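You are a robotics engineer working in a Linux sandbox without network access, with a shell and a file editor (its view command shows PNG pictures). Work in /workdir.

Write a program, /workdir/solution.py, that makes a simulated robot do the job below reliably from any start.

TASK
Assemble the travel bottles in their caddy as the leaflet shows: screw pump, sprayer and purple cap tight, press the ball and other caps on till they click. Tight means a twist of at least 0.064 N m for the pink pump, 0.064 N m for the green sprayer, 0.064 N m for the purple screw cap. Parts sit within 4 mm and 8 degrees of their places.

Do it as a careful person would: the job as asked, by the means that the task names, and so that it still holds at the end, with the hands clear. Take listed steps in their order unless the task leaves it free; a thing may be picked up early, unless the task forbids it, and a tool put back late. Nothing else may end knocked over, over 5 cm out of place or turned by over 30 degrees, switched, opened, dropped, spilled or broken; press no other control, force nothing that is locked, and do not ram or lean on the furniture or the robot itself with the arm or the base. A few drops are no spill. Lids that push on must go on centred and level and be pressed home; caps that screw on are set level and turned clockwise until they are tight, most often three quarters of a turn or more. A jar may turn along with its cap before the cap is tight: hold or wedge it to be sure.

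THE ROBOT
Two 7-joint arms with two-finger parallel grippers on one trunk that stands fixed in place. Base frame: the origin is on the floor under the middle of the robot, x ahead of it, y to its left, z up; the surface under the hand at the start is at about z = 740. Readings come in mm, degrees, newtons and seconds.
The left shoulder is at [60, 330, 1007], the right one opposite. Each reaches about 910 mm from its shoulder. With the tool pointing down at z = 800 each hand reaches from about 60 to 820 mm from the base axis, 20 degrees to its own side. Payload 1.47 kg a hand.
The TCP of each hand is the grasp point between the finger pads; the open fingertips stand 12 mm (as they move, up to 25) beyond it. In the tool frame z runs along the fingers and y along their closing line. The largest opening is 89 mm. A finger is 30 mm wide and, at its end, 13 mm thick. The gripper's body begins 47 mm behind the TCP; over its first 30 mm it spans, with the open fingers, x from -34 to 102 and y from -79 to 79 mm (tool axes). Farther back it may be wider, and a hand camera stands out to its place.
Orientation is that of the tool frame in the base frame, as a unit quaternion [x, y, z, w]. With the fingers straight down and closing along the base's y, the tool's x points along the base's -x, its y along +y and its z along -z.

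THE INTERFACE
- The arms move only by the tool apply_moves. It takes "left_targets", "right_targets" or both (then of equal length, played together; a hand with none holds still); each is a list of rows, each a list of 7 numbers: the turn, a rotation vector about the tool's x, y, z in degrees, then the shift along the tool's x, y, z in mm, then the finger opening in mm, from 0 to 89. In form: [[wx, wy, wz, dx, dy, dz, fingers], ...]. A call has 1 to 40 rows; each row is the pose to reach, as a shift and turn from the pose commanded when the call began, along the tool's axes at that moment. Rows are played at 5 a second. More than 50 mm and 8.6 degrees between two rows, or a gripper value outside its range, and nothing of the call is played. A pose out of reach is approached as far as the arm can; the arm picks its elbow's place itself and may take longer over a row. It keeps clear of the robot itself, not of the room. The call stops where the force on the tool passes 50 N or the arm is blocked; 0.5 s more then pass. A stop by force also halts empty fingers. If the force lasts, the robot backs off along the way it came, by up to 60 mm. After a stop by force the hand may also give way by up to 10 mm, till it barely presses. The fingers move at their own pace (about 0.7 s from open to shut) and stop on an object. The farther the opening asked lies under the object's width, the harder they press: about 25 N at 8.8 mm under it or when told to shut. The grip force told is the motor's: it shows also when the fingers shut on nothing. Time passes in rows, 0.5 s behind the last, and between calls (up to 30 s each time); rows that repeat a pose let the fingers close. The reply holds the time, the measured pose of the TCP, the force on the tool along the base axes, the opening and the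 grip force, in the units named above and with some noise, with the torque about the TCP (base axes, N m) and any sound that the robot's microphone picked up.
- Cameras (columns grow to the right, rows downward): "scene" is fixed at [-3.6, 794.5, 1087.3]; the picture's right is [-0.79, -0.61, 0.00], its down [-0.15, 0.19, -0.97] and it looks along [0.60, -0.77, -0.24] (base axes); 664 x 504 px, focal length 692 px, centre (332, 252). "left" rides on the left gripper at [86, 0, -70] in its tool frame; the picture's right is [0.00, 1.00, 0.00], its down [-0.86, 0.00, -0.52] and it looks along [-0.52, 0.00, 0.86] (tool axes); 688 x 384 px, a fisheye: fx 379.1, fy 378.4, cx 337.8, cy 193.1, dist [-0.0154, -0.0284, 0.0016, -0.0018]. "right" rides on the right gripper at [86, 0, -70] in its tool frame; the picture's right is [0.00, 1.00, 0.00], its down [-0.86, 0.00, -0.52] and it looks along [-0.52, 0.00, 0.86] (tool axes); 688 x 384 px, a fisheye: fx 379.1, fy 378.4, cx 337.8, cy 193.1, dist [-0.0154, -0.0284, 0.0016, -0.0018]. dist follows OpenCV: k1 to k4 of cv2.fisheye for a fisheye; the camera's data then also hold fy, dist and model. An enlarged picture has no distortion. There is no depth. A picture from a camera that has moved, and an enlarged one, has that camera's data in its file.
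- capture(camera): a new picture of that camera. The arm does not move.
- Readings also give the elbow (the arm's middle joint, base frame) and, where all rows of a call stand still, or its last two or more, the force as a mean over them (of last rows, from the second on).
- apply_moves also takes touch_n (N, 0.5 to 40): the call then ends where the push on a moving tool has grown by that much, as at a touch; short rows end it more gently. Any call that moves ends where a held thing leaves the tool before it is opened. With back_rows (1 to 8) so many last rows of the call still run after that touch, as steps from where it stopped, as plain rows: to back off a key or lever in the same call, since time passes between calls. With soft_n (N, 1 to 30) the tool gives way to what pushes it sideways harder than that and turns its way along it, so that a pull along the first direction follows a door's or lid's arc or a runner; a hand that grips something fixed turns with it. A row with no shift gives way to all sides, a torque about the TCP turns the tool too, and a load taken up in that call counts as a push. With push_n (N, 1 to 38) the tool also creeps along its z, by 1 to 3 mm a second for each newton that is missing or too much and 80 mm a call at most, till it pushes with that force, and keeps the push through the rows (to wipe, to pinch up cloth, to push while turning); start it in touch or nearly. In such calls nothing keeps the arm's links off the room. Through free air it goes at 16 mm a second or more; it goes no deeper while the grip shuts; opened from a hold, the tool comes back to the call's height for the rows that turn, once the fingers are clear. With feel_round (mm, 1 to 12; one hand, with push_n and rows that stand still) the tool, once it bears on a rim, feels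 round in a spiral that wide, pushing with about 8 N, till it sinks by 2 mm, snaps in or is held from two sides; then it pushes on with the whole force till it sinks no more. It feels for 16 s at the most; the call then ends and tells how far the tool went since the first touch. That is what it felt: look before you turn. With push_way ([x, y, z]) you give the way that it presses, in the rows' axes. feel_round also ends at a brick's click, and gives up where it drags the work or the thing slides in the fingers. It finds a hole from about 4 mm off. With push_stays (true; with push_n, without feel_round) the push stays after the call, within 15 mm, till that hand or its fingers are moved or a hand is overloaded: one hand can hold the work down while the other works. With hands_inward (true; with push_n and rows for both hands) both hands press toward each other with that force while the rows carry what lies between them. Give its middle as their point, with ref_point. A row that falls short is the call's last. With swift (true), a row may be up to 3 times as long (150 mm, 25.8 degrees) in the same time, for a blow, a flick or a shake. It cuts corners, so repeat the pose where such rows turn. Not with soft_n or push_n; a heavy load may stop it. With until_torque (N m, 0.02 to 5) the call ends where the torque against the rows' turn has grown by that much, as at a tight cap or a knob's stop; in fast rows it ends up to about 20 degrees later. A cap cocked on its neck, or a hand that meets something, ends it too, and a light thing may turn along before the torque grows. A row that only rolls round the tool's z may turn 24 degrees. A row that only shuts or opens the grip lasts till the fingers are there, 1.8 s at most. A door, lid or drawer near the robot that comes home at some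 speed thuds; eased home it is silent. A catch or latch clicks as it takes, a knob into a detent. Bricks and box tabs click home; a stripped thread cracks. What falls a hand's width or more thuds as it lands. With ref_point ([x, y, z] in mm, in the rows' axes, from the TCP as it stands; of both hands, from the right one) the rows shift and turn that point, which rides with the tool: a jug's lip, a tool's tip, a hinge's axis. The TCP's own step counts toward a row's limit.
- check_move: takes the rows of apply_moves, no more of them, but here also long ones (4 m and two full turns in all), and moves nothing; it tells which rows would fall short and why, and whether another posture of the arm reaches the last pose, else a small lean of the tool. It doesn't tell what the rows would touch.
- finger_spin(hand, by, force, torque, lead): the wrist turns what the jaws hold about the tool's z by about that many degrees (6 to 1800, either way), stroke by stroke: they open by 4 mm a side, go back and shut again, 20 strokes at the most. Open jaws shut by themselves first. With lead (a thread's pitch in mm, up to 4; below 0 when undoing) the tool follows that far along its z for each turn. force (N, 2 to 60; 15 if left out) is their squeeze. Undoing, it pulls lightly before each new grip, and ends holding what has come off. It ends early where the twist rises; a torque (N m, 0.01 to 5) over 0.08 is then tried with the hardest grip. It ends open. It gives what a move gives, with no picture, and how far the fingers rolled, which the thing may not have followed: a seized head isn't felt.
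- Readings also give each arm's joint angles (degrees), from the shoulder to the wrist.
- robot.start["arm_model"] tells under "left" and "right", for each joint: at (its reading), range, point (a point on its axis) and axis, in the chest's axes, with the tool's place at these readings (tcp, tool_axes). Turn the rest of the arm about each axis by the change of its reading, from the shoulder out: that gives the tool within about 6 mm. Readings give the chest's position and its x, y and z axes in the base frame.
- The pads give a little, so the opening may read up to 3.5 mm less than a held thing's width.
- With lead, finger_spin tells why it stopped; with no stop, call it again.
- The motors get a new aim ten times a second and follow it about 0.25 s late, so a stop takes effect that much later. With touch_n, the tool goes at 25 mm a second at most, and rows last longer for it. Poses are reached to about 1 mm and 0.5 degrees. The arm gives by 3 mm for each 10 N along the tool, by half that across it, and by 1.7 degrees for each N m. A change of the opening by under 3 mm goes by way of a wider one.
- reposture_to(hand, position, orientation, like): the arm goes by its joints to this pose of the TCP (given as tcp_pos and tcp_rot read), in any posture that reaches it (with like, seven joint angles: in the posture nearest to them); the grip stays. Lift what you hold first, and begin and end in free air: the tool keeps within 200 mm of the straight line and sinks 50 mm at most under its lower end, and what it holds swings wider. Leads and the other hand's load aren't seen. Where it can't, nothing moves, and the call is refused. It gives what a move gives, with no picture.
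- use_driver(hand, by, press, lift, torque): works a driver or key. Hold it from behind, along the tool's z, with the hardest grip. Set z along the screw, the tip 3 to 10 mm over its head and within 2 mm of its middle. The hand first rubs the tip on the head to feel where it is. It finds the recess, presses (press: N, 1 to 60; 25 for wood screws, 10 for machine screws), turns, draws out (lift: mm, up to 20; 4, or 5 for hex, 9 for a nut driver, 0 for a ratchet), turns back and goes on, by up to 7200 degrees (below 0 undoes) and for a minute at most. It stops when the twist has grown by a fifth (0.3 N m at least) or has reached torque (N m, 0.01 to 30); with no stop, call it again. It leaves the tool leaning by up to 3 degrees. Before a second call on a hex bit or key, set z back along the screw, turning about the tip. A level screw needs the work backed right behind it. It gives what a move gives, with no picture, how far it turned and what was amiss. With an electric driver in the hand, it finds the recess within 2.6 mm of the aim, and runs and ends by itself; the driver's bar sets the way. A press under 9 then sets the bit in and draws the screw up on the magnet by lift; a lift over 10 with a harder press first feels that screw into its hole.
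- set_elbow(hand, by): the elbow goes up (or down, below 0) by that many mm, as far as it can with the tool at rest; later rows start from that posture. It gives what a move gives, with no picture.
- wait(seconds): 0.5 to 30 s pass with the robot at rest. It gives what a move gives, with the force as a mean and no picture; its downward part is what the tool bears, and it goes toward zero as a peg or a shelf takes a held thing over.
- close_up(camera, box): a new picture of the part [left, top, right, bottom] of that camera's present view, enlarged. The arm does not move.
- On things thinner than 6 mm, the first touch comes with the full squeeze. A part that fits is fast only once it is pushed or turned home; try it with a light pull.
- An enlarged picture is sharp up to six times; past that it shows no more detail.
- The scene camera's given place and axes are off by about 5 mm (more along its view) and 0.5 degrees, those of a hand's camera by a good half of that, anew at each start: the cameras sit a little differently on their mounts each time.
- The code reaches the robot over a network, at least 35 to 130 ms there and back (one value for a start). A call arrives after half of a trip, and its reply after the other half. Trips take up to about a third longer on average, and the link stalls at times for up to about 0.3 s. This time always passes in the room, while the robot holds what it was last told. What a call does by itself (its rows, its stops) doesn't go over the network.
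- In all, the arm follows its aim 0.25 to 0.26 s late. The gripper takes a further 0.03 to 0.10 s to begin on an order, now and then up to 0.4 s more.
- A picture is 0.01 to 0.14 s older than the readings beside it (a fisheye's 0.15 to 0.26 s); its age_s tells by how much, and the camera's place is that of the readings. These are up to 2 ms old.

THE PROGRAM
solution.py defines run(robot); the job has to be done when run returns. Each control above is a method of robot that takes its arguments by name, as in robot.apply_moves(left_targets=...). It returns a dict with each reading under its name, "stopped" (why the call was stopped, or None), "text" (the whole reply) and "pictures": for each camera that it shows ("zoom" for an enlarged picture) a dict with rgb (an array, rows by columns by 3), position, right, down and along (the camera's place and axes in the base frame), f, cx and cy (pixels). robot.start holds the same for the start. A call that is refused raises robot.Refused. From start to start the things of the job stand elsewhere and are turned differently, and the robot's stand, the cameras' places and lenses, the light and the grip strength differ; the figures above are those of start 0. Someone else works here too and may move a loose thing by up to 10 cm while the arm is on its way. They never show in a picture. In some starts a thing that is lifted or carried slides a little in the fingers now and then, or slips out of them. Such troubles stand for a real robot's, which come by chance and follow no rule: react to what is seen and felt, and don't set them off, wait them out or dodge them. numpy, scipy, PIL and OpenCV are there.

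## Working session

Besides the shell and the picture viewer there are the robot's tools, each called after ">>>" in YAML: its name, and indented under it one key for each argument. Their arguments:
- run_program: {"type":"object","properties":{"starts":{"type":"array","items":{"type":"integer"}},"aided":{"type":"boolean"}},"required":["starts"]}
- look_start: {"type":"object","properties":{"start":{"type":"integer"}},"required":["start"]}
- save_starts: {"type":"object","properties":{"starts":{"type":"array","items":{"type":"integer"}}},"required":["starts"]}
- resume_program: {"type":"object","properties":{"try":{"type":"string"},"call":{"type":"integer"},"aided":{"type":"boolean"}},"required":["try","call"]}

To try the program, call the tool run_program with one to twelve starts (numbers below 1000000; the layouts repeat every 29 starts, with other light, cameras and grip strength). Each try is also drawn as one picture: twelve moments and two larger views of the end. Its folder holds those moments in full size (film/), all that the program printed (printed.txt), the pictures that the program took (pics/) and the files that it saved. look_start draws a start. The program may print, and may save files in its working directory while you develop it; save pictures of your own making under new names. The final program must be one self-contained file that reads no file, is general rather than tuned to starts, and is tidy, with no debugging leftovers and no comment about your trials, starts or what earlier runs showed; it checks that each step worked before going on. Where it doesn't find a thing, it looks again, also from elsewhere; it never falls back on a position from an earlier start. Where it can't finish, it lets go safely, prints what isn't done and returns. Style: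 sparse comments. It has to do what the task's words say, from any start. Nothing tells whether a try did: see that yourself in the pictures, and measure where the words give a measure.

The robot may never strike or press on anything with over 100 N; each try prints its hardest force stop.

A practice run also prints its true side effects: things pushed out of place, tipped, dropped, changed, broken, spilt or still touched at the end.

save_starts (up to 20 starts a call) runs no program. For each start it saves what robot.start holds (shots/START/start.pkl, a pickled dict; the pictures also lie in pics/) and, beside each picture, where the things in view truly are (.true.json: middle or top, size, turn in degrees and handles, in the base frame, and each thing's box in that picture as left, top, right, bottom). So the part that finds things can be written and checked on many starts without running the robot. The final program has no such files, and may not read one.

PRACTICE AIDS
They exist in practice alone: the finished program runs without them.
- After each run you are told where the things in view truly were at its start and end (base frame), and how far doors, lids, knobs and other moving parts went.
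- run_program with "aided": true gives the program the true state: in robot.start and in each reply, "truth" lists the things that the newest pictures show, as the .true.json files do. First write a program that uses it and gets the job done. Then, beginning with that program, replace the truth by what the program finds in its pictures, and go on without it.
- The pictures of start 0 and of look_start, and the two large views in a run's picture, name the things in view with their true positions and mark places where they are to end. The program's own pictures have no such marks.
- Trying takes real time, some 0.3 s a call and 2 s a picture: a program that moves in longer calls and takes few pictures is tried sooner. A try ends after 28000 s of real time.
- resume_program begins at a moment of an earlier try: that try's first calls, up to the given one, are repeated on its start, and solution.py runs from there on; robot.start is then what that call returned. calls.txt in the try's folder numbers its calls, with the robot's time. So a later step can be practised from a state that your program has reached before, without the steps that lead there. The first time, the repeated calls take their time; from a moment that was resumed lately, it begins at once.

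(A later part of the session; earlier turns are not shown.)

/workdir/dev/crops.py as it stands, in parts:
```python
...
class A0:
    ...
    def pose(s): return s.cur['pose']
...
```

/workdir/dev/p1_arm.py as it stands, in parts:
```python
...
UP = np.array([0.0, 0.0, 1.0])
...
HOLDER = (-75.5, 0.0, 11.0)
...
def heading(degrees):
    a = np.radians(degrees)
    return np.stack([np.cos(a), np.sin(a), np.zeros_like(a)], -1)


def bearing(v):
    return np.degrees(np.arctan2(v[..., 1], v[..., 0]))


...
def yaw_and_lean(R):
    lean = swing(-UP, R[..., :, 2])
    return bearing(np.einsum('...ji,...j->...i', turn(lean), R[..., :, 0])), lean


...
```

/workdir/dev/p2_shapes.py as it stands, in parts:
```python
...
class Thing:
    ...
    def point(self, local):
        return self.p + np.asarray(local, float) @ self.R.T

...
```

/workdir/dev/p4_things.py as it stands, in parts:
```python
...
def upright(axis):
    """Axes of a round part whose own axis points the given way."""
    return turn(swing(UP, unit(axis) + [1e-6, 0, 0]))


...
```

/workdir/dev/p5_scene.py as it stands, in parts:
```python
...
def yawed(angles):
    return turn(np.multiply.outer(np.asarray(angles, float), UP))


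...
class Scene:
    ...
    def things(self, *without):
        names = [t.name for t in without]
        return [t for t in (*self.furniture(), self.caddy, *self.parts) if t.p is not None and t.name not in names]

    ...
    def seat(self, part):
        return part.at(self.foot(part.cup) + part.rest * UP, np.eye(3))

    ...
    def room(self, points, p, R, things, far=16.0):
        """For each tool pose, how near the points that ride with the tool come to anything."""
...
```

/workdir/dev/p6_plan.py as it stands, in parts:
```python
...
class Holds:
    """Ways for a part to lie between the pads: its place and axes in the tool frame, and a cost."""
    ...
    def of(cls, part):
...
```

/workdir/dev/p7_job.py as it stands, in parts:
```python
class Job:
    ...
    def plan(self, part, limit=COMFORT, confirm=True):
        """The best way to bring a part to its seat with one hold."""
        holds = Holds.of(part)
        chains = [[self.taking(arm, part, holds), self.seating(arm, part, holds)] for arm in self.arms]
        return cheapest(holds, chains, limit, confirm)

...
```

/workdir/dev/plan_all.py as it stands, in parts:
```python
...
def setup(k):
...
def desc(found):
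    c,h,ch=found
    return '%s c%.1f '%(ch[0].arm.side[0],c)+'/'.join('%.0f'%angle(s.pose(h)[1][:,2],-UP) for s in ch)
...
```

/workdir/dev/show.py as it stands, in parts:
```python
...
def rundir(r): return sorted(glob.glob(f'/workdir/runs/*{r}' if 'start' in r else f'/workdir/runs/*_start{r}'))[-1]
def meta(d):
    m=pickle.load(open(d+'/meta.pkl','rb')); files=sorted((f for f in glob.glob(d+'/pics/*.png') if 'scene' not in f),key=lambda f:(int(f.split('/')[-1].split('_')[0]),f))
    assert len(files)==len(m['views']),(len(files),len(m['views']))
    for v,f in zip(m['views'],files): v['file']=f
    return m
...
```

```bash
cd /workdir/dev; f=../runs/034_start286/log.txt; sed -n 1135,1160p $f | cut -c1-200; sed -n 1182,1300p $f | grep -v "^ *#" | cut -c1-170 | head -60; python3 show.py 2 500 s286 794 528 s289 654 s285 84; cat show.py | head -30
```

```text
   = examine (v775,v779) cpu 0.3
  > check_caddy (v775,v779) green
   fit caddy [775, 779] like 0.52 moved [-0.   1.3 -0. ] p[635.5  41.1 747.7] tilt 0.0 az 174 ERR[ 0.5  1.1 -0.3] truetilt 0
   fit green bottle [775, 779] like 0.60 moved [-0.2 -0.1  0. ] p[635.   41.8 751.7] tilt 0.0 az 0 ERR[ 1.   0.8 -0.3] truetilt 0
  > take green cap (3.73,343,(left,left))
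   > route left [ 413.1 -254.4  828.4] yaw-31/lean35
    #781 l 12  t1100 [ 414.8 -254.9  828.6] F [0.1 0.5 0.2] Tz -0.01 w 34.6 g 0.0 j [ 63  36  -4 100 -49  19  73] 
   > check_loose (v783) green cap
    fit green cap [783] like 0.29 moved [-0.6  0.7 -0. ] p[ 434.5 -267.3  748.8] tilt 70.0 az 147 ERR[0.2 0.3 0.3] truetilt 0
   #784 l 1  t1103 [ 412.3 -254.2  800.9] F [-0.5 -0.7  0. ] Tz 0.02 w 34.6 g 0.0 j [ 64  39  -7 100 -52  14  76] 
   > close_on left green cap [ 412.8 -253.2  773.4] yaw-32/lean35
    #785 l 1 {'touch_n': 4.0} t1105 [ 412.5 -253.3  772.7] F [0.1 0.3 0.2] Tz 0.0 w 34.6 g 0.1 j [ 66  43  -9  99 -54  11  80] 
    #786 l 1  t1107 [ 412.5 -253.2  772.7] F [-0.4 -0.7  0.2] Tz -0.01 w 24.9 g 27.8 j [ 66  43  -9  99 -54  11  80] 
   #787 l 1  t1108 [ 412.3 -253.2  778.9] F [-0.1  0.4 -1.2] Tz -0.01 w 24.9 g 28.0 j [ 66  42  -9  99 -54  12  79] 
   > way_out left [ 0.  0. 25.]
    = way_out (([ 412.3 -252.7  791.4],yaw-32/lean35),([ 412.3 -252.7  803.9],yaw-32/lean35)) cpu 0.1
   #788 l 2 {'touch_n': 2.5} t1110 [ 412.8 -252.4  803.1] F [-0.2 -0.3 -0.6] Tz 0.02 w 24.9 g 27.7 j [ 64  39  -7 101 -52  14  76] 
   = take left cpu 0.3
  > bring left green cap 35.00 
   > route left [638.   56.2 903.6] yaw78/lean35
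    #791 l 23  t1116 [637.    4.2 904.6] F [1.2 0.3 1.1] Tz -0.04 w 24.9 g 27.7 j [ 4 40 22 81 24 58 86] 
    #792 l 4  t1117 [636.6  57.1 903.9] F [ 1.  -0.1 -0.6] Tz -0.02 w 24.9 g 27.7 j [-3 37 24 86 24 59 82] 
   > check_load left v794
    fit green cap [794] like 0.21 moved [ 0.5 -0.1  0.1] p[634.5  43.7 871.3] tilt 0.2 az -102 ERR[ 0.5 -0.4  0.3] truetilt 70
    fit green cap [794] like 0.18 moved [0.1 0.4 0.6] p[634.6  44.1 871.8] tilt 0.3 az -102 ERR[0.5 0.1 0.8] truetilt 70
   = bring v794 cpu 0.5
> withdraw
 > rise left
  > way_out left [ 0.  0. 70.]
   = way_out (([636.1  55.3 910.2],yaw79/lean35),([636.1  55.3 927.7],yaw79/lean35),([636.1  55.3 945.2],yaw79/lean35),([636.1  55.3 962.7],yaw79/lean35)) cpu 0.1
 > rise right
> shelve left
 > best_shelf green cap green cap   True
  = best_shelf (green cap,(left)) cpu 8.9
 > put_down left green cap
  > bring left green cap 25.00
   > route left [510.6 178.6 807.1] yaw-19/lean35
   > check_load left v817
    fit green cap [817] like 0.31 moved [-0.5 -0.2  0.9] p[497.5 183.  775.6] tilt 0.1 az 161 ERR[-0.5 -0.1  0.6] truetilt 70
    fit green cap [817] like 0.32 moved [-0.2 -0.5  0. ] p[499.1 181.9 776.3] tilt 1.7 az 161 ERR[ 0.8 -1.   1.3] truetilt 70
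   = bring v817 cpu 0.2
  > release left green cap
 = shelve None cpu 9.2
> survey 0.00
 > route left [ 357.2  472.8 1060. ] yaw26/lean0
 > survey_views 0.00
  = survey_views (v828,v830,v833,v835) cpu 0.2
 > find_all (v828,v830,v833,v835)
  fit rack [830, 851, 835, 840, 846] like 0.40 moved [0.7 1.2 0. ] p[ 681.1 -197.7  747.7] tilt 0.0 az -91 ERR[ 1.1  0.3 -0.3] truetilt 0
  > find_caddy (v828,v830,v833,v835)
   > check_caddy (v849,v838,v844,v835)
    fit caddy [849, 838, 844, 835, 851, 846] like 0.51 moved [-0.9  0.5 -0. ] p[635.1  41.1 747.7] tilt 0.0 az 174 ERR[ 0.1  1.1 -0.3] truetilt 0
   = find_caddy None cpu 2.6
  > find_parts (v828,v830,v833,v835) (green cap)
     found leaflet p[821.5   6.9 739.7] tilt 0.0 az -10
     found basket p[674.3 438.3 739.7] tilt 0.0 az 0
     found shirt p[ 614.8 -531.1  739.7] tilt 0.0 az -1
     found rack p[ 681.1 -197.7  747.7] tilt 0.0 az -91 ERR[ 1.1  0.3 -0.3] truetilt 0
     found caddy p[635.1  41.1 747.7] tilt 0.0 az 174 ERR[ 0.1  1.1 -0.3] truetilt 0
     found pink bottle p[693.9  35.5 751.7] tilt 0.0 az 0 ERR[-1.1  0.5 -0.3] truetilt 0
     found green bottle p[634.4  41.7 751.7] tilt 0.0 az 0 ERR[-0.6  0.7 -0.3] truetilt 0
     found purple bottle p[575.   47.7 751.7] tilt 0.0 az 0 ERR[ 1.   0.7 -0.3] truetilt 0
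     found pink pump p[693.9  35.5 814. ] tilt 0.0 az 0 ERR[-1.1  0.5 -1.5] truetilt 0
     found green sprayer p[634.4  41.7 814.4] tilt 0.0 az 0 ERR[-0.6  0.7 -1.1] truetilt 0
     found roller ball p[575.   47.8 822.6] tilt 0.0 az 0 ERR[1.  0.8 1.1] truetilt 0
     found purple screw cap p[575.   47.7 816.2] tilt 0.0 az 0 ERR[ 1.   0.7 -0.3] truetilt 0
     found green cap p[488.9 186.6 760.3] tilt 90.0 az -20 ERR[-0.9  1.2  0.3] truetilt 90
     found pink cap p[693.9  35.5 833.5] tilt 0.0 az 0 ERR[-1.1  0.5  0.5] truetilt 0
  = find_all None cpu 3.7
 = survey None cpu 4.0
> fetch (green cap)
 > plan green cap
  = plan (5.43,596,(left,left)) cpu 1.5
 > study green cap left
  > examine left green cap 
   > route left [566.3 160.2 872.9] yaw-19/lean30
   > route left [463.8 263.2 852.2] yaw-154/lean45
   = examine (v857,v864) cpu 0.3
  > check_loose (v857,v864) green cap
   fit green cap [857, 864] like 0.64 moved [ 1.2 -0.9  0.7] p[490.1 185.6 762.4] tilt 96.5 az -19 ERR[0.3 0.3 0.9] truetilt 90
   fit green cap [857, 864] like 0.64 moved [-0.1  0.2  0.7] p[489.9 185.5 760.9] tilt 90.0 az -18 ERR[0.3 0.5 0.9] truetilt 90
 > plan green cap
  = plan (5.43,596,(left,left)) cpu 2.3
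 > put_on green cap (5.43,596,(left,left))
  > examine left green cap 
   > route left [602.5  31.2 954.1] yaw-94/lean15
import sys,pickle,glob,cv2,numpy as np
sys.path.insert(0,'/workdir/dev'); from cat import cat
def rundir(r): return sorted(glob.glob(f'/workdir/runs/*{r}' if 'start' in r else f'/workdir/runs/*_start{r}'))[-1]
def meta(d):
    m=pickle.load(open(d+'/meta.pkl','rb')); files=sorted((f for f in glob.glob(d+'/pics/*.png') if 'scene' not in f),key=lambda f:(int(f.split('/')[-1].split('_')[0]),f))
    assert len(files)==len(m['views']),(len(files),len(m['views']))
    for v,f in zip(m['views'],files): v['file']=f
    return m
if __name__=='__main__':
    ims=[]; d=None
    for a in sys.argv[3:]:
        if a.startswith('s'): d=rundir(a[1:] if 'start' not in a else a[1:]); M={v['n']:v for v in meta(d)['views']}; continue
        n=int(a); im=cv2.imread(M[n]['file']); s=int(sys.argv[2])/max(im.shape[:2]); im=cv2.resize(im,None,fx=s,fy=s,interpolation=cv2.INTER_AREA if s<1 else cv2.INTER_CUBIC)
        marks=M[n]['marks']
        for k,m in enumerate(marks):
            for u in m.astype(float): cv2.circle(im,tuple((((u+.5)*s-.5)*16).astype(int).tolist()),14,[(0,0,255),(0,255,255),(255,255,0),(0,255,0)][(len(marks)-1-k)%4],-1,cv2.LINE_AA,4)
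        cv2.putText(im,a,(4,16),0,.6,(255,255,255),2); ims.append(im)
    cat('/workdir/dev/v.png',ims,int(sys.argv[1]),1)
```

View /workdir/dev/v.png

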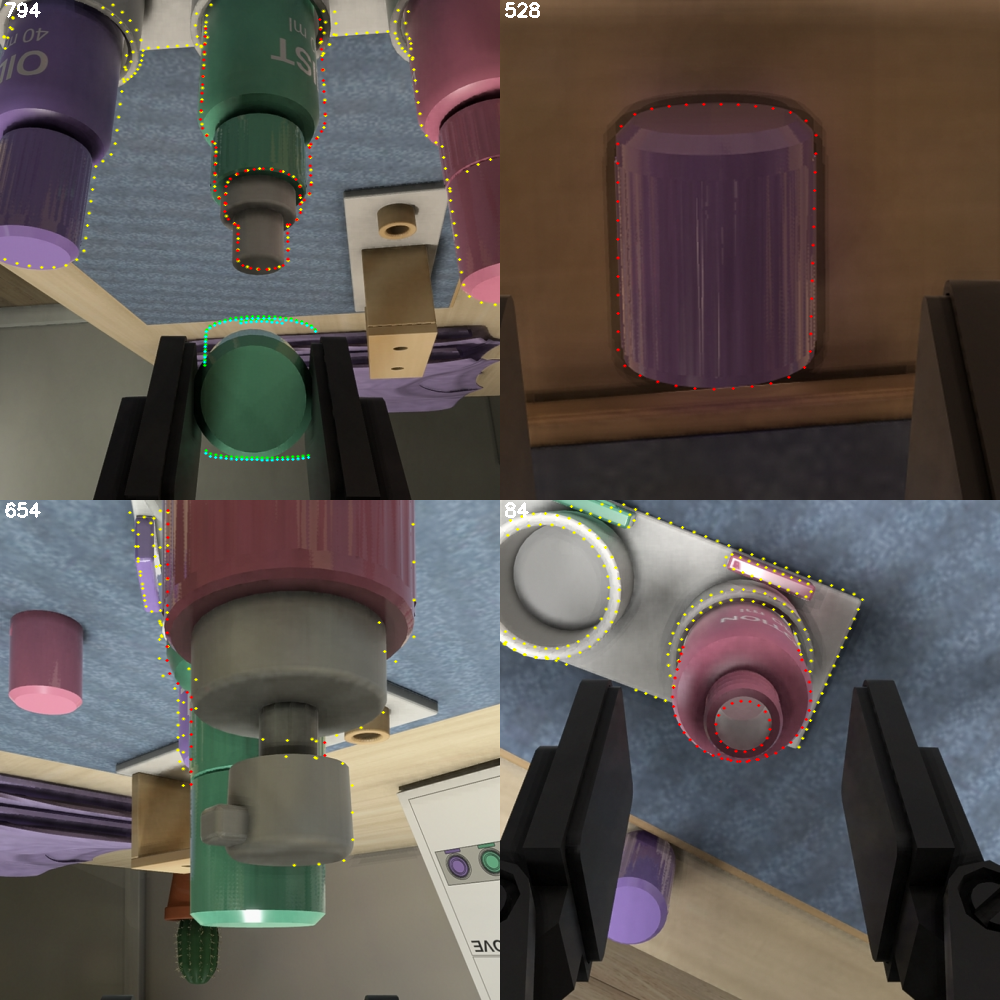

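```bash
cd /workdir/dev; f=../runs/034_start286/log.txt; grep -n "green cap" $f | grep -v "^.*#" | cut -c1-190 | head -24; python3 show.py 2 450 s286 $(grep -A12 "study green cap" $f | grep "check_loose" | head -1 | sed 's/.*(v\([0-9]*\),v\([0-9]*\)).*/\1 \2/') 783
```

```text
36:     found green cap p[ 424.5 -261.   739.8] tilt 0.0 az -2 ERR[ 0.5  0.  -0.2] truetilt 0
802:  > find_parts (v537,v539,v542,v544) (purple screw cap,green cap,pink cap)
816:     found green cap p[ 435.6 -262.1  749. ] tilt 97.4 az 166 ERR[-0.9  1.9 -5.6] truetilt 0
1040:> fetch (green cap,pink cap)
1041: > plan green cap
1111:> fetch (green cap)
1112: > plan green cap
1113: > study green cap None
1114:  > examine right green cap 
1121:  > check_loose (v762,v766) green cap
1122:   fit green cap [762, 766] like 0.41 moved [ 1.5 -2.6  5.5] p[ 435.2 -267.7  748.8] tilt 70.0 az 149 ERR[ 0.7 -0.4  0.3] truetilt 0
1123:   fit green cap [762, 766] like 0.37 moved [-1.2  0.1  1. ] p[ 435.1 -267.1  753.2] tilt 90.0 az 154 ERR[-0.5 -0.3  0.2] truetilt 0
1124: > plan green cap
1128: > put_on green cap (3.73,343,(left,left))
1129:  > examine left green cap 
1139:  > take green cap (3.73,343,(left,left))
1142:   > check_loose (v783) green cap
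1143:    fit green cap [783] like 0.29 moved [-0.6  0.7 -0. ] p[ 434.5 -267.3  748.8] tilt 70.0 az 147 ERR[0.2 0.3 0.3] truetilt 0
1145:   > close_on left green cap [ 412.8 -253.2  773.4] yaw-32/lean35
1153:  > bring left green cap 35.00 
1158:    fit green cap [794] like 0.21 moved [ 0.5 -0.1  0.1] p[634.5  43.7 871.3] tilt 0.2 az -102 ERR[ 0.5 -0.4  0.3] truetilt 70
1159:    fit green cap [794] like 0.18 moved [0.1 0.4 0.6] p[634.6  44.1 871.8] tilt 0.3 az -102 ERR[0.5 0.1 0.8] truetilt 70
1164:  > insert left green cap
1181:    !! TROUBLE the green cap met something on its way down
```

View /workdir/dev/v.png

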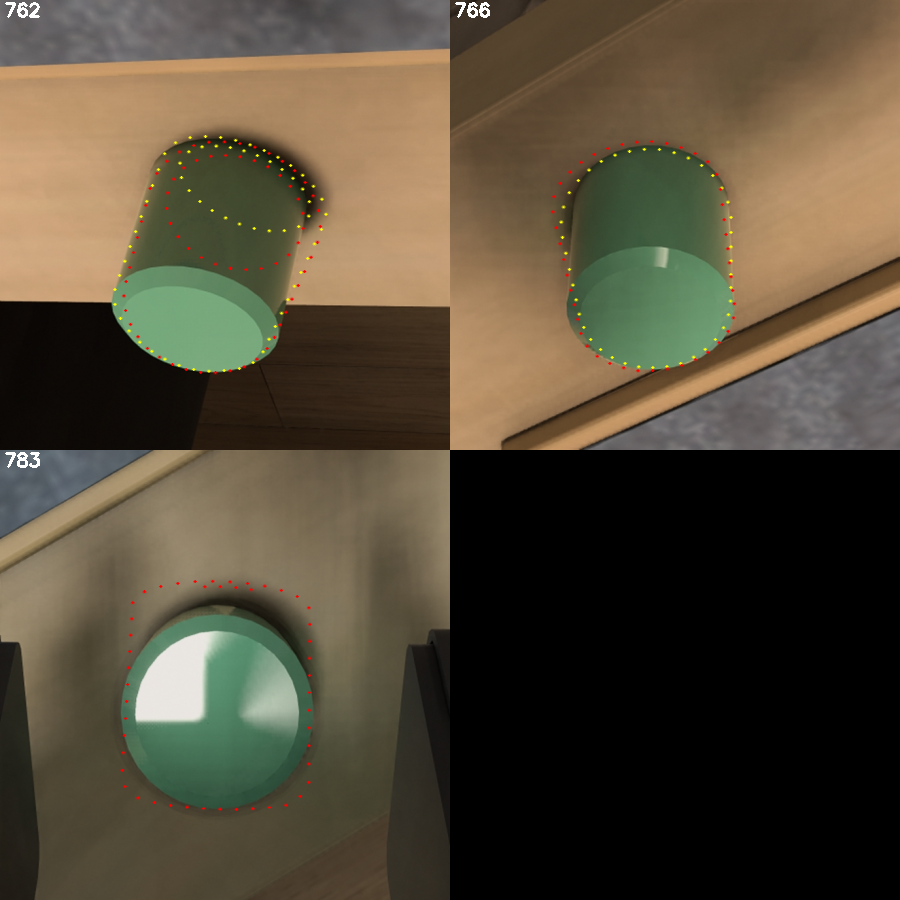

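```bash
cd /workdir/dev; cat crops.py; cat t_flip2.py; cat ed.py; grep -h "heard" ../runs/03[0-4]*/log.txt | sed 's/.*heard: \([a-z ,]*\).*/\1/' | sort | uniq -c; grep -v "^ *#" ../runs/034_start285/log.txt | grep "^> \|^ > " | cut -c1-90 | awk '{printf "%s | ", $0} END {print ""}' | cut -c1-3000
```

```text
exec(open('/workdir/dev/ex.py').read())
import show
class A0:
    def __init__(s,side,m): s.side=side; s.mount,s.cast=m; s.cur=None
    def pose(s): return s.cur['pose']
    def reading(s,n): return s.cur['width']
def load_run(r):
    m=show.meta(show.rundir(r)); arms={s:A0(s,m['mounts'][s]) for s in('left','right')}; V=[]
    for d in m['views']:
        a=arms[d['side']]; a.cur=d; pic=dict(d['pic']); pic['rgb']=cv2.imread(d['file'])[...,::-1].copy(); v=View(a,pic); v.n=d['n']; v.truth=d['truth']; V.append(v)
    sc=Scene()
    for t in [sc.board,sc.leaflet,sc.basket,sc.shirt,sc.rack,sc.caddy,*sc.parts]:
        if t.name in m['things']: t.p,t.R=m['things'][t.name]
    return sc,V
if __name__=='__main__':
    ims=[]
    for a in sys.argv[1:]:
        r,name=a.split(':'); sc,V=load_run(r); name=name.replace('_',' '); c=np.array(truth(int(r.split('start')[-1]))[TN.get(name,name)]['centre'])
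        vs=sorted([v for v in V[2:] if v.clear(c[None])[0]],key=lambda v:v.pixel_size(c))[:4]
        for v in vs: ims.append(draw(v,[t for t in sc.things() if t.name in(name,'leaflet','shirt','basket')],3,crop=(c,90),size=340))
        ims+=[ims[-1]*0]*(4-len(vs))
    cat('/workdir/dev/v.png',ims,4,1)
from crops import *
import plan_all
for run,pairs in (('029_start226',[(167,172),(206,211),(246,250)]),('029_start230',[(144,148)]),('029_start215',[(262,266)]),('029_start223',[(149,154),(211,215)])):
    sc,V=load_run(run); M={v.n:v for v in V}; ball=sc.steps[2][0]
    for pr in pairs:
        vs=[min(V,key=lambda v:abs(v.n-n)+99*(v.dist is not None)) for n in pr]; t=vs[-1].truth['white roller ball']; c=np.array(t['centre'],float)
        out=[]
        for s in (1,-1,0):
            a=np.cos(np.radians(t['tilt']))*UP+np.sin(np.radians(t['tilt']))*heading(np.array(t['yaw']+90.*s)); R=upright(a if s else UP)
            ball.p,ball.R=c-R@[0,0,10.5],R
            try: sc.check_loose(vs,ball)
            except Trouble: out.append('gone')
            q=ball; out.append('%.2f t%.0f az%.0f z%.1f'%(likeness(q,vs,sc.things(ball)),angle(q.axis,UP),bearing(q.axis),q.centre[2]))
        print(run,[v.n for v in vs],t['tilt'],' | '.join(out))
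def sub(f,a,b,n=1):
    s=open(f).read(); assert s.count(a)>=1,(f,a); open(f,'w').write(s.replace(a,b) if n==0 else s.replace(a,b,n))
def block(f,a,b,new):
    s=open(f).read(); i=s.index(a); j=s.index(b,i+1) if b else len(s); open(f,'w').write(s[:i]+new+s[j:])
P1,P2,P3,P4,P5,P6,P7='p1_arm.py p2_shapes.py p3_view.py p4_things.py p5_scene.py p6_plan.py p7_job.py'.split()
    108 snap
      2 thud
> first_survey 0.00 |  > find_board (v3,v5) |  > survey_views 0.00 |  > find_furniture (v3,v5,v10,v12) |  > find_all (v3,v5,v10,v12) | > steady_caddy | > fetch (pink bottle,green bottle,purple bottle) |  > plan pink bottle |  > study pink bottle right |  > plan pink bottle |  > put_on pink bottle (0.80,152,(right,right)) | > withdraw |  > rise left |  > rise right | > survey -50.00 |  > route right [ 300. -600. 1060.] yaw-48/lean0 |  > survey_views -50.00 |  > find_all (v95,v97,v101,v103) | > fetch (pink bottle,green bottle,purple bottle) |  > plan green bottle |  > study green bottle left |  > plan green bottle |  > put_on green bottle (0.00,18,(left,left)) | > fetch (pink bottle,purple bottle) |  > plan purple bottle |  > study purple bottle left |  > plan purple bottle |  > put_on purple bottle (0.00,18,(left,left)) | > fetch (pink bottle) |  > plan pink bottle |  > study pink bottle left | > fasten pink bottle |  > examine right pink bottle  |  > check_mounted (v231,v235) pink bottle | > fetch (pink pump,green sprayer) |  > plan pink pump |  > study pink pump right |  > plan pink pump |  > put_on pink pump (6.35,345,(right,right)) | > fasten pink pump |  > examine right pink pump  |  > check_mounted (v280,v284) pink pump |  > screw right pink pump | > fetch (green sprayer) |  > plan green sprayer |  > study green sprayer right |  > plan green sprayer |  > relay green sprayer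 True | > fetch (green sprayer) |  > plan green sprayer |  > study green sprayer right |  > plan green sprayer |  > relay green sprayer True | > fetch (green sprayer) |  > plan green sprayer |  > study green sprayer left |  > plan green sprayer |  > relay green sprayer True | > fetch (green sprayer) |  > plan green sprayer |  > study green sprayer right |  > plan green sprayer |  > relay green sprayer True | > fetch (green sprayer) |  > plan green sprayer |  > study green sprayer left |  > plan green sprayer |  > relay green sprayer True | > fetch (green sprayer) |  > plan green sprayer |  > study green sprayer right |  > plan green sprayer |  > relay green sprayer True | > fetch (green sprayer) |  > plan green sprayer |  > study green sprayer left |  > plan green sprayer |  > relay green sprayer True | > fetch (green sprayer) |  > plan green sprayer |  > study green sprayer right |  > plan green sprayer |  > relay green sprayer True | > fetch (green sprayer) |  > plan green sprayer |  > study green sprayer left |  > plan green sprayer |  > relay green sprayer True | > fetch (green sprayer) |  > plan green sprayer |  > study green sprayer right |  > plan green sprayer |  > relay green sprayer True | > fetch (green sprayer) |  > plan green sprayer |  > study green sprayer right |  > plan green sprayer |  > relay green sprayer True | > fetch (green sprayer) |  > plan green sprayer |  > study green sprayer right |  > plan green sprayer |  > put_on green sprayer (7.47,429,(right,right)) | > fasten green sprayer |  > examine right green sprayer  |  > check_mounted (v777,v781) g
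```

```bash
cd /workdir/dev; f=../runs/034_start285/log.txt; a=$(grep -n "fetch (green sprayer)" $f | head -1 | cut -d: -f1); sed -n "$a,$((a+330))p" $f | grep -v "^ *#[0-9]* [lr] \|way_out\|close_on\|examine\|release\|check_lo\|ELBOW" | cut -c1-230 | head -120
```

```text
> fetch (green sprayer)
 > plan green sprayer
  = plan (7.56,429,(right,right)) cpu 0.4
 > study green sprayer right
   > route right [ 485.5 -215.3  889.3] yaw12/lean15
   > route right [ 448.9 -271.7  889.3] yaw-10/lean15
   fit green sprayer [346, 350] like 0.72 moved [-0.8 -1.  -1.6] p[ 463.2 -241.8  763.5] tilt 105.9 az -41 ERR[ 0.4 -0.7 -0.7] truetilt 106
 > plan green sprayer
 > relay green sprayer True
  > best_shelf green sprayer green sprayer   True
   = best_shelf (green sprayer,(right,right)) cpu 6.8
  > take green sprayer (0.58,711,(right,right))
   > route right [ 471.8 -249.2  832.9] yaw-41/lean6
    fit green sprayer [357] like 0.68 moved [ 0.3  0.5 -0. ] p[ 463.4 -241.3  763.5] tilt 105.9 az -41 ERR[ 0.7 -0.2 -0.7] truetilt 106
   = take right cpu 0.4
  > put_down right green sprayer
   > bring right green sprayer 25.00
    > route right [ 503.6 -190.9  809.4] yaw0/lean10
     fit green sprayer [370] like 0.64 moved [-0.7 -0.8  0.1] p[ 495.8 -191.   790. ] tilt 88.1 az -1 ERR[ 0.3 -0.9 -0.2] truetilt 90
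     fit green sprayer [370] like 0.63 moved [ 0.1  0.1 -0.5] p[ 496.5 -190.9  789.4] tilt 81.8 az -1 ERR[ 1.  -0.8 -1.5] truetilt 90
    = bring v370 cpu 0.3
  = relay True cpu 7.6
 = fetch None cpu 8.8
> fetch (green sprayer)
 > plan green sprayer
  = plan (5.07,349,(right,right)) cpu 0.7
 > study green sprayer right
   > route right [ 510.4 -222.5  885.9] yaw-5/lean15
   > route right [ 515.7 -160.6  885.9] yaw18/lean15
   fit green sprayer [378, 382] like 0.73 moved [ 4.2 -0.2  1. ] p[ 500.4 -190.5  763.9] tilt 106.3 az -1 ERR[ 0.1 -0.4 -0.2] truetilt 106
 > plan green sprayer
 > relay green sprayer True
  > best_shelf green sprayer green sprayer   True
   = best_shelf (green sprayer,(right,right)) cpu 8.0
  > take green sprayer (0.62,711,(right,right))
   > route right [ 511.8 -190.7  833.3] yaw-1/lean6
    fit green sprayer [389] like 0.71 moved [ 0.   0.1 -0. ] p[ 500.4 -190.4  763.9] tilt 106.3 az -1 ERR[ 0.2 -0.3 -0.2] truetilt 106
   = take right cpu 0.5
  > put_down right green sprayer
   > bring right green sprayer 25.00
    > route right [645.4 -73.4 807.5] yaw90/lean10
     fit green sprayer [403] like 0.77 moved [ 0.6 -1.2  0.3] p[645.5 -80.  791.1] tilt 87.2 az 89 ERR[ 0.4 -0.4 -0.2] truetilt 89
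     fit green sprayer [403] like 0.78 moved [ 0.  -0.  -0.7] p[645.6 -79.1 791.5] tilt 83.7 az 89 ERR[ 0.5  0.4 -0.2] truetilt 89
    = bring v403 cpu 0.3
  = relay True cpu 9.0
 = fetch None cpu 10.8
> fetch (green sprayer)
 > plan green sprayer
  = plan (4.72,240,(left,left)) cpu 1.0
 > study green sprayer left
   > route right [ 300. -600. 1060.] yaw-48/lean0
   > route left [639.7 -42.9 885.9] yaw-35/lean15
   > route left [612.6 -82.  885.9] yaw-102/lean15
   fit green sprayer [415, 419] like 0.74 moved [0.  3.9 1.4] p[645.7 -76.1 764.3] tilt 106.1 az 89 ERR[-0.4 -0.4  0.1] truetilt 106
 > plan green sprayer
 > relay green sprayer True
  > route left [ 381.3  419.2 1060. ] yaw16/lean0
  > best_shelf green sprayer green sprayer   True
   = best_shelf (green sprayer,(right,right)) cpu 7.4
  > take green sprayer (0.96,673,(right,right))
   > route right [645.8 -70.2 832.7] yaw-91/lean6
    fit green sprayer [429] like 0.75 moved [ 1.3  0.2 -0. ] p[647.  -75.9 764.3] tilt 106.1 az 89 ERR[ 0.9 -0.1  0.1] truetilt 106
   = take right cpu 0.5
  > put_down right green sprayer
   > bring right green sprayer 25.00
    > rise right
    #440 REPOSTURE right t556 [ 429.6 -129.9 1039.8] [-79  27 120 116 -24  79  20] [124.3, -430.5, 1278.5] []
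    > route right [ 572.3 -170.8  805.5] yaw-0/lean10
     fit green sprayer [445] like 0.70 moved [-0.1  0.5 -0.1] p[ 573.3 -170.6  791. ] tilt 90.4 az -179 ERR[0.8 0.5 0.1] truetilt 90
     fit green sprayer [445] like 0.71 moved [-0.1 -0.  -0.2] p[ 573.3 -170.6  791. ] tilt 90.7 az -179 ERR[0.8 0.5 0. ] truetilt 90
    = bring v445 cpu 0.6
  = relay True cpu 8.7
 = fetch None cpu 10.6
> fetch (green sprayer)
 > plan green sprayer
  = plan (4.72,240,(right,right)) cpu 0.8
 > study green sprayer right
   > route right [ 578.2 -202.1  886.5] yaw-5/lean15
   > route right [ 583.6 -140.2  886.5] yaw17/lean15
   fit green sprayer [453, 457] like 0.73 moved [-3.4 -1.3  0.2] p[ 568.7 -171.3  763.4] tilt 105.9 az -179 ERR[-0.1 -0.2 -0.8] truetilt 106
 > plan green sprayer
 > relay green sprayer True
  > best_shelf green sprayer green sprayer   True
   = best_shelf (green sprayer,(right,right)) cpu 5.7
  > take green sprayer (1.00,680,(right,right))
   > route right [ 555.  -171.5  832.2] yaw1/lean6
    fit green sprayer [464] like 0.71 moved [-0.1  0.  -0. ] p[ 568.6 -171.3  763.4] tilt 105.9 az -179 ERR[-0.2 -0.2 -0.8] truetilt 106
   = take right cpu 0.5
  > put_down right green sprayer
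   > bring right green sprayer 25.00
    > route right [504.6 129.6 808.2] yaw-45/lean10
     fit green sprayer [475] like 0.73 moved [ 0.2  0.4 -0. ] p[514.7 121.7 790.1] tilt 90.0 az 135 ERR[ 0.3  0.1 -0.9] truetilt 90
     fit green sprayer [475] like 0.73 moved [-0.1  0.1 -0. ] p[514.7 121.7 790. ] tilt 89.9 az 135 ERR[ 0.3  0.1 -1. ] truetilt 90
    = bring v475 cpu 0.6
  = relay True cpu 6.9
 = fetch None cpu 8.5
> fetch (green sprayer)
 > plan green sprayer
  = plan (4.86,246,(left,left)) cpu 0.9
 > study green sprayer left
   > route right [ 300. -600. 1060.] yaw-48/lean0
   > route left [543.3 134.2 885.5] yaw-25/lean15
   > route left [497.7  91.9 885.5] yaw-47/lean15
   fit green sprayer [486, 490] like 0.72 moved [-2.8  2.3  1.7] p[511.8 121.9 764.1] tilt 106.0 az 135 ERR[ 0.2 -0.5 -0.1] truetilt 106
 > plan green sprayer
 > relay green sprayer True
  > best_shelf green sprayer green sprayer   True
   = best_shelf (green sprayer,(left,left)) cpu 6.0
  > take green sprayer (0.62,681,(left,left))
   > route left [503.8 129.9 833.5] yaw-45/lean6
    fit green sprayer [497] like 0.74 moved [ 0.1 -0.  -0. ] p[512.  121.8 764.1] tilt 106.0 az 135 ERR[ 0.4 -0.6 -0.1] truetilt 106
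   = take left cpu 0.4
  > put_down left green sprayer
   > bring left green sprayer 25.00
    > route left [646.7  90.9 809.1] yaw45/lean10
     fit green sprayer [511] like 0.83 moved [-0.5 -0.1  0.2] p[651.4  96.2 792.3] tilt 90.3 az -135 ERR[-0.1 -0.2  0.4] truetilt 90
     fit green sprayer [511] like 0.83 moved [-0.1 -0.   0.5] p[651.6  96.5 792.8] tilt 90.7 az -135 ERR[0.2 0.1 0.8] truetilt 90
    = bring v511 cpu 0.4
  = relay True cpu 6.9
 = fetch None cpu 8.9
```

```bash
cd /workdir/dev; for p in "pink pump" "green sprayer"; do echo $p; grep -h -A1 "check_loose (v[0-9]*,v[0-9]*) $p" ../runs/0[23]*/log.txt | grep "fit $p" | sed 's/.*p\[ *[-0-9.]* *[-0-9.]* *\([0-9]*\)\.[0-9]* *\] tilt.*truetilt \([0-9]*\).*/\2/' | sort -n | uniq -c | awk '{printf "%s:%s ", $2,$1} END {print ""}'; done; for f in ../runs/03[0134]*/log.txt; do echo -n "$(basename $(dirname $f)) "; grep "^ *> relay" $f | sed 's/.*relay //' | sort | uniq -c | tr '\n' ';' | tr -s ' '; echo; done; grep -h "> put_on" ../runs/03[0134]*/log.txt | sed 's/.*put_on \([a-z ]*\) (\([-0-9.]*\),.*/\1:\2/' | sort | awk -F: '{a[$1]=a[$1]" "$2} END {for(k in a) print k, a[k]}'; cat plan_all.py
```

```text
pink pump
87:3 90:19 93:1 94:76 95:2 96:5 105:27 108:2 118:2 127:2 
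green sprayer
0:1 82:1 90:8 91:3 94:64 96:1 106:106 108:2 128:4 
030_start232  1 green bottle True; 1 green sprayer True;
030_start233  1 green sprayer True;
030_start234  1 pink pump True;
030_start244  1 green sprayer True;
030_start249  1 pink pump True;
030_start252  3 green sprayer True; 1 pink pump True;
030_start255  1 green bottle True; 1 green sprayer True; 1 pink pump True;
030_start259  1 green cap True; 2 green sprayer True;
031_start235  1 green sprayer True; 1 pink bottle True;
031_start236  1 green sprayer True;
031_start237  1 green sprayer True; 1 pink pump True;
031_start238  2 green sprayer True; 1 pink bottle True; 1 pink pump True;
031_start239  1 green sprayer True; 1 pink pump True;
031_start240  2 green sprayer True;
031_start241  1 green sprayer True; 1 pink pump True;
031_start242  1 green cap True; 1 green sprayer True; 1 pink pump True;
031_start243  2 green sprayer True; 1 pink pump True;
031_start245  1 green sprayer True; 1 pink pump True;
031_start246  1 green sprayer True; 2 pink pump True;
031_start247  2 green sprayer True; 1 pink cap True; 1 pink pump True;
033_start242  1 green cap True; 1 green sprayer True; 2 pink pump True;
033_start277  1 green sprayer True; 1 pink pump True;
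033_start282  1 green sprayer True;
034_start237  1 green sprayer True; 1 pink pump True;
034_start279  1 green sprayer True; 1 pink bottle True; 1 pink pump True;
034_start283  1 green sprayer True; 1 pink pump True;
034_start285  11 green sprayer True;
034_start286  1 green sprayer True; 2 purple screw cap True;
034_start289  1 green sprayer True;
purple screw cap  1.07 1.07 1.07 1.07 1.07 1.07 1.07 1.07 1.07 1.07 1.07 1.07 1.07 1.07 1.08 1.08 1.08 1.08 1.09 1.09 1.09 1.09 1.10 1.46 1.83 4.64 4.68 4.81 5.07
pink pump  4.63 4.64 4.70 4.73 4.77 4.80 4.82 4.93 5.03 5.04 5.04 5.06 5.08 5.14 5.35 5.36 5.37 5.42 5.45 5.59 5.67 5.95 6.10 6.31 6.35 6.53 6.64 6.89 7.14 7.22 7.49 7.50 7.59
roller ball  -0.46 -1.74 -1.94 -2.05 -2.44 -2.56 -2.59 -2.60 -2.60 -2.60 -2.60 -2.60 -2.60 -2.60 -2.60 -2.60 -2.60 -2.60 -2.60 -2.60 -2.60 -2.60 -2.60 -2.60 -2.60 -2.60 -2.60 -2.60 -2.60 -2.60 -2.84 -4.24 7.31
pink cap  0.89 0.89 0.89 0.89 0.89 0.89 0.90 0.91 0.91 0.92 0.93 0.94 0.94 0.97 0.98 0.99 1.00 1.01 1.01 1.01 1.02 1.02 1.03 1.04 1.04 1.05 1.07 1.89 4.83 5.33
purple bottle  0.00 0.00 0.00 0.00 0.00 0.00 0.00 0.00 0.00 0.00 0.00 0.00 0.00 0.00 0.00 0.00 0.00 0.00 0.00 0.00 0.00 0.00 0.00 0.01 0.05 0.42 0.57 1.57 3.68
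green sprayer  4.60 4.73 4.74 4.74 4.77 4.83 4.86 4.93 5.00 5.02 5.04 5.06 5.06 5.10 5.13 5.21 5.22 5.46 5.49 5.52 5.54 5.69 5.86 6.13 6.17 6.49 6.66 6.96 6.98 7.10 7.45 7.46 7.47 7.54
pink bottle  0.00 0.00 0.00 0.00 0.00 0.00 0.00 0.00 0.00 0.00 0.00 0.00 0.00 0.00 0.00 0.00 0.00 0.00 0.01 0.03 0.68 0.80 0.80 0.80 0.80 0.84 2.72 2.75 3.27
green bottle  0.00 0.00 0.00 0.00 0.00 0.00 0.00 0.00 0.00 0.00 0.00 0.00 0.00 0.00 0.00 0.00 0.00 0.00 0.00 0.00 0.00 0.00 0.00 0.00 0.01 0.03 0.03 0.67 3.27 3.42
green cap  0.98 0.99 1.03 1.07 1.09 1.09 1.09 1.09 1.10 1.10 1.11 1.11 1.11 1.11 1.12 1.12 1.12 1.12 1.12 1.13 1.13 1.17 1.72 1.90 2.14 3.73 4.82 5.41 5.43 5.55 6.66
exec(open('/workdir/dev/ex.py').read())
import os
class Rob:
    Refused=KeyError
    def __init__(s,k): s.start=pickle.load(open(f'/workdir/shots/{k}/start.pkl','rb'))
    def check_move(s,**k): return {'text':''}
def setup(k):
    job=Job(Rob(k)); sc=job.scene; T=truth(k); V=[a.first_view for a in job.arms]
    for a in job.arms: a.cast=colour_cast(V)
    def put(t,name,z,dyaw=0,off=(0,0,0)):
        q=T[name]; t.R=turn([0,0,q['yaw']+dyaw]); t.p=np.array([*q['centre'][:2],z])-t.R@off
    put(sc.board,'blue felt board',748); put(sc.rack,'wooden pump rack',748); put(sc.caddy,'white bottle caddy',748)
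    if 'travel bottle leaflet' in T: put(sc.leaflet,'travel bottle leaflet',740,90,(96,0,0))
    else: sc.leaflet.p=sc.board.p+[235,20,-8]
    sc.basket.p=sc.board.p+[90,475,-8]; sc.shirt.p=sc.board.p+[40,-495,-8]
    if 'lilac t-shirt' in T: sc.basket.p=np.array([*T['lilac t-shirt']['centre'][:2],740])-[22,8,0]
    if 'folded lilac t-shirt' in T: sc.shirt.p=np.array([*T['folded lilac t-shirt']['centre'][:2],740])
    for part in sc.parts:
        t=T[TN.get(part.name,part.name)]; m=(part.corners.min(0)+part.corners.max(0))/2; best=None
        if part.kind=='ball': part.p=sc.rack.point(HOLDER); continue
        for s in((1,-1) if t['tilt']>5 else (1,)):
            a=np.cos(np.radians(t['tilt']))*UP+np.sin(np.radians(t['tilt']))*heading(np.array(t['yaw']+90.*s)); R=upright(a)
            q=part.at(np.array(t['centre'])-R@m,R); sc_=fit(q.at(q.p,q.R),V,(5,3),4,2)
            if best is None or sc_>best[0]: best=sc_,q
        part.p,part.R=best[1].p,best[1].R
    ds=[d for d in sorted(glob.glob('/workdir/runs/0*_start*')) if int(d.split('start')[1])%29==k and d.split('/')[-1][:3] in('016','019') and os.path.exists(d+'/meta.pkl')]
    if ds:
        m=pickle.load(open(ds[-1]+'/meta.pkl','rb'))['things']
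        for t in [sc.board,*sc.things()]:
            if t.name in m: t.p,t.R=m[t.name]
    job.make_room=lambda arm:None
    return job
def desc(found):
    c,h,ch=found
    return '%s c%.1f '%(ch[0].arm.side[0],c)+'/'.join('%.0f'%angle(s.pose(h)[1][:,2],-UP) for s in ch)
def sim(k):
    job=setup(k); sc=job.scene; out=[]; t0=time.process_time()
    job.study=lambda *a:None
    def take(part,found):
        arm=found[2][0].arm; arm.part=part; out.append(f'{part.name}:{desc(found)}'+('' if found[2][0].part.radius==part.radius else ' r%.1f'%found[2][0].part.radius)); part.p=None; return arm
    def put_on(arm):
        p=arm.part; s=sc.seat(p); p.p,p.R=s.p-(p.rest-p.home)*UP,s.R; sc.mounted.append(p); job.finished.append(p); arm.part=None
        if p.screws:
            a=job.handiest(p.p); out.append('turn%d sp%d'%(job.free_turn(a,p,job.top_grip(p),35)[1],ARM_REACH-a.stretch(job.top_grip(p)+45*UP,DOWN_TOOL)))
    def put_down(arm,place): p=arm.part; p.p,p.R=place.p,place.R; arm.part=None; out.append('DOWN')
    def drag(places):
        c=sc.caddy; out.append('DRAG %.0f mm %.0f deg short %.0f->%.0f'%(np.linalg.norm(places[-1].p-c.p),angle(c.R[:,0],places[-1].R[:,0]),job.shortfall(c.p[None],c.R[None])[0],job.shortfall(places[-1].p[None],places[-1].R[None])[0])); job.dragged+=places[-1].p-c.p; sc.shift_caddy(places[-1].p,places[-1].R); return True
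    job.take,job.put_on,job.put_down,job.drag=take,put_on,put_down,drag
    job.steady_caddy(); out.append('short %.0f'%job.shortfall(sc.caddy.p[None],sc.caddy.R[None])[0])
    try:
        for step in sc.steps:
            for _ in range(8):
                todo=[p for p in step if p not in job.finished]
                if todo: job.fetch(todo)
    except Trouble as e: out.append('!!! '+str(e))
    print(k,'cpu%.0f'%(time.process_time()-t0),' | '.join(out).replace(' bottle','B').replace('roller ','').replace('screw ','').replace('purple','pu').replace('green','gr').replace('pink','pk'),flush=True)
if __name__=='__main__':
    for k in sys.argv[1:]: sim(int(k))
```

```bash
cd /workdir/dev; cat > t_loop.py <<'E'
from crops import *
import plan_all,re
job=plan_all.setup(285%29); sc=job.scene
m=show.meta(show.rundir('285'))['things']
for t in [sc.board,*sc.things()]:
    if t.name in m: t.p,t.R=m[t.name]
sc.mounted=[*sc.steps[0],sc.steps[1][0]]
sc.steps[2][0].p=sc.rack.point(HOLDER)
for p,q in zip([*sc.steps[3],*sc.steps[4]],([430,-79,745],[598,-365,748],[549,-300,748])): p.p=np.array(q,float)
sp=sc.steps[1][1]
for p,t,az in (([463.2,-241.8,763.5],106,-41),([500.4,-190.5,763.9],106,-1),([645.7,-76.1,764.3],106,89),([568.7,-171.3,763.4],106,-179),([511.8,121.9,764.1],106,135),([511.8,121.9,764.5],90,135),([511.8,121.9,760.5],94,135)):
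    sp.p=np.array(p); sp.R=upright(np.cos(np.radians(t))*UP+np.sin(np.radians(t))*heading(np.array(float(az))))
    f=job.plan(sp,np.inf,False)
    if not f: print(p,None); continue
    c,h,ch=f; H=Holds.of(sp)
    print(p,t,az,plan_all.desc(f),'hold %.1f'%H.cost[h],[round(s.cost[h].min(),1) for s in ch],[sc.room(s.points,s.pose(h)[0][None],s.pose(h)[1][None],s.things,7.0).round(1) for s in ch], H.p[h])
E
python3 t_loop.py; f=../runs/034_start285/log.txt; grep "fit green sprayer \[[0-9]*, [0-9]*\]" $f | cut -c1-150; grep -c "check \[" $f
```

```text
[463.2, -241.8, 763.5] 106 -41 r c13.4 51/55 hold 1.3 [np.float64(3.2), np.float64(8.8)] [array([3.4]), array([0.5])] [ 3.07  0.   27.04]
[500.4, -190.5, 763.9] None
[645.7, -76.1, 764.3] 106 89 l c11.5 51/55 hold 1.3 [np.float64(1.3), np.float64(8.8)] [array([7.]), array([0.5])] [ 3.07  0.   27.04]
[568.7, -171.3, 763.4] 106 -179 r c12.0 51/55 hold 1.3 [np.float64(1.8), np.float64(8.8)] [array([5.5]), array([0.5])] [ 3.07  0.   27.04]
[511.8, 121.9, 764.1] 106 135 l c11.5 51/55 hold 1.3 [np.float64(1.3), np.float64(8.8)] [array([6.9]), array([0.5])] [ 3.07  0.   27.04]
[511.8, 121.9, 764.5] 90 135 l c4.1 55/35 hold 0.9 [np.float64(1.5), np.float64(1.7)] [array([7.]), array([4.])] [ 2.15  0.   27.96]
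[511.8, 121.9, 760.5] 94 135 l c5.1 59/35 hold 1.6 [np.float64(1.7), np.float64(1.8)] [array([7.]), array([3.8])] [-4.81  0.   26.73]
   fit green sprayer [346, 350] like 0.72 moved [-0.8 -1.  -1.6] p[ 463.2 -241.8  763.5] tilt 105.9 az -41 ERR[ 0.4 -0.7 -0.7] truetilt 106
   fit green sprayer [378, 382] like 0.73 moved [ 4.2 -0.2  1. ] p[ 500.4 -190.5  763.9] tilt 106.3 az -1 ERR[ 0.1 -0.4 -0.2] truetilt 106
   fit green sprayer [415, 419] like 0.74 moved [0.  3.9 1.4] p[645.7 -76.1 764.3] tilt 106.1 az 89 ERR[-0.4 -0.4  0.1] truetilt 106
   fit green sprayer [453, 457] like 0.73 moved [-3.4 -1.3  0.2] p[ 568.7 -171.3  763.4] tilt 105.9 az -179 ERR[-0.1 -0.2 -0.8] truetilt 106
   fit green sprayer [486, 490] like 0.72 moved [-2.8  2.3  1.7] p[511.8 121.9 764.1] tilt 106.0 az 135 ERR[ 0.2 -0.5 -0.1] truetilt 106
   fit green sprayer [521, 525] like 0.73 moved [-2.5 -3.1  2. ] p[649.7  92.5 764.5] tilt 105.4 az -135 ERR[ 0.1 -0.1  0.2] truetilt 106
   fit green sprayer [555, 559] like 0.73 moved [-3.2  2.6  0.6] p[587.8 124.5 763.8] tilt 106.1 az 135 ERR[ 0.2  0.  -0.4] truetilt 106
   fit green sprayer [589, 594] like 0.76 moved [-1.9 -2.9  2. ] p[647.5  93.6 764.3] tilt 105.7 az -136 ERR[ 0.9 -0.   0.1] truetilt 106
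   fit green sprayer [629, 633] like 0.74 moved [-4.2 -0.4  1.3] p[ 511.  -190.8  764.2] tilt 105.9 az 180 ERR[0.2 0.1 0. ] truetilt 106
   fit green sprayer [662, 666] like 0.74 moved [ 1.9 -3.6  1.7] p[645.5  11.8 764.7] tilt 105.5 az -91 ERR[-0.4  0.   0.4] truetilt 106
   fit green sprayer [701, 705] like 0.74 moved [-0.2 -3.5  0.5] p[644.   14.9 763.9] tilt 105.0 az -90 ERR[ 0.   0.2 -0.4] truetilt 106
   fit green sprayer [736, 740] like 0.75 moved [-1.1 -3.6  1.9] p[666.8 -46.  764.4] tilt 105.7 az -135 ERR[0.2 0.4 0.2] truetilt 106
  fit green sprayer [777, 781] like 0.69 moved [ 0.1 -0.1  0.1] p[519.5  -6.6 821.1] tilt 0.3 az 0 ERR[ 0.5 -0.6 -0.4] truetilt 0
0
```

```bash
cd /workdir/dev; cat >> t_loop.py <<'E'
sp.p=np.array([511.8,121.9,764.1]); t=106; sp.R=upright(np.cos(np.radians(t))*UP+np.sin(np.radians(t))*heading(np.array(135.)))
f=job.plan(sp,np.inf,False); c,h,ch=f; s=ch[1]; H=Holds.of(sp); seat=sc.seat(sp)
p0,R0,_=s.pose(h); print('yaw',yaw_and_lean(R0)[0],'lean bearing',bearing(R0[:,2]),'caddy',bearing(sc.caddy.R[:,0]))
for d in np.arange(-40,41,5.):
    M=yawed(d); p=seat.p+M@(p0-seat.p); R=M@R0
    print(d,[(t.name,float(sc.room(s.points,p[None],R[None],[t],7.0).round(1)[0])) for t in s.things if sc.room(s.points,p[None],R[None],[t],7.0)<6.9])
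E
python3 t_loop.py | tail -19
```

```text
[511.8, 121.9, 760.5] 94 135 l c5.1 59/35 hold 1.6 [np.float64(1.7), np.float64(1.8)] [array([7.]), array([3.8])] [-4.81  0.   26.73]
yaw 54.44515184900417 lean bearing -125.55484815099582 caddy 97.31802990419244
-40.0 [('green bottle', 0.5)]
-35.0 [('green bottle', 0.5)]
-30.0 [('green bottle', 0.5)]
-25.0 [('green bottle', 0.5)]
-20.0 [('green bottle', 0.5), ('purple bottle', 4.7)]
-15.0 [('green bottle', 0.5), ('purple bottle', 1.4)]
-10.0 [('green bottle', 0.5), ('purple bottle', 0.8)]
-5.0 [('green bottle', 0.5), ('purple bottle', 0.8)]
0.0 [('green bottle', 0.5), ('purple bottle', 3.7)]
5.0 [('green bottle', 0.5), ('purple bottle', 4.6)]
10.0 [('green bottle', 0.5), ('purple bottle', 5.7)]
15.0 [('green bottle', 0.5)]
20.0 [('green bottle', 0.5)]
25.0 [('green bottle', 0.5)]
30.0 [('green bottle', 0.5)]
35.0 [('green bottle', 0.5)]
40.0 [('green bottle', 0.5)]
```

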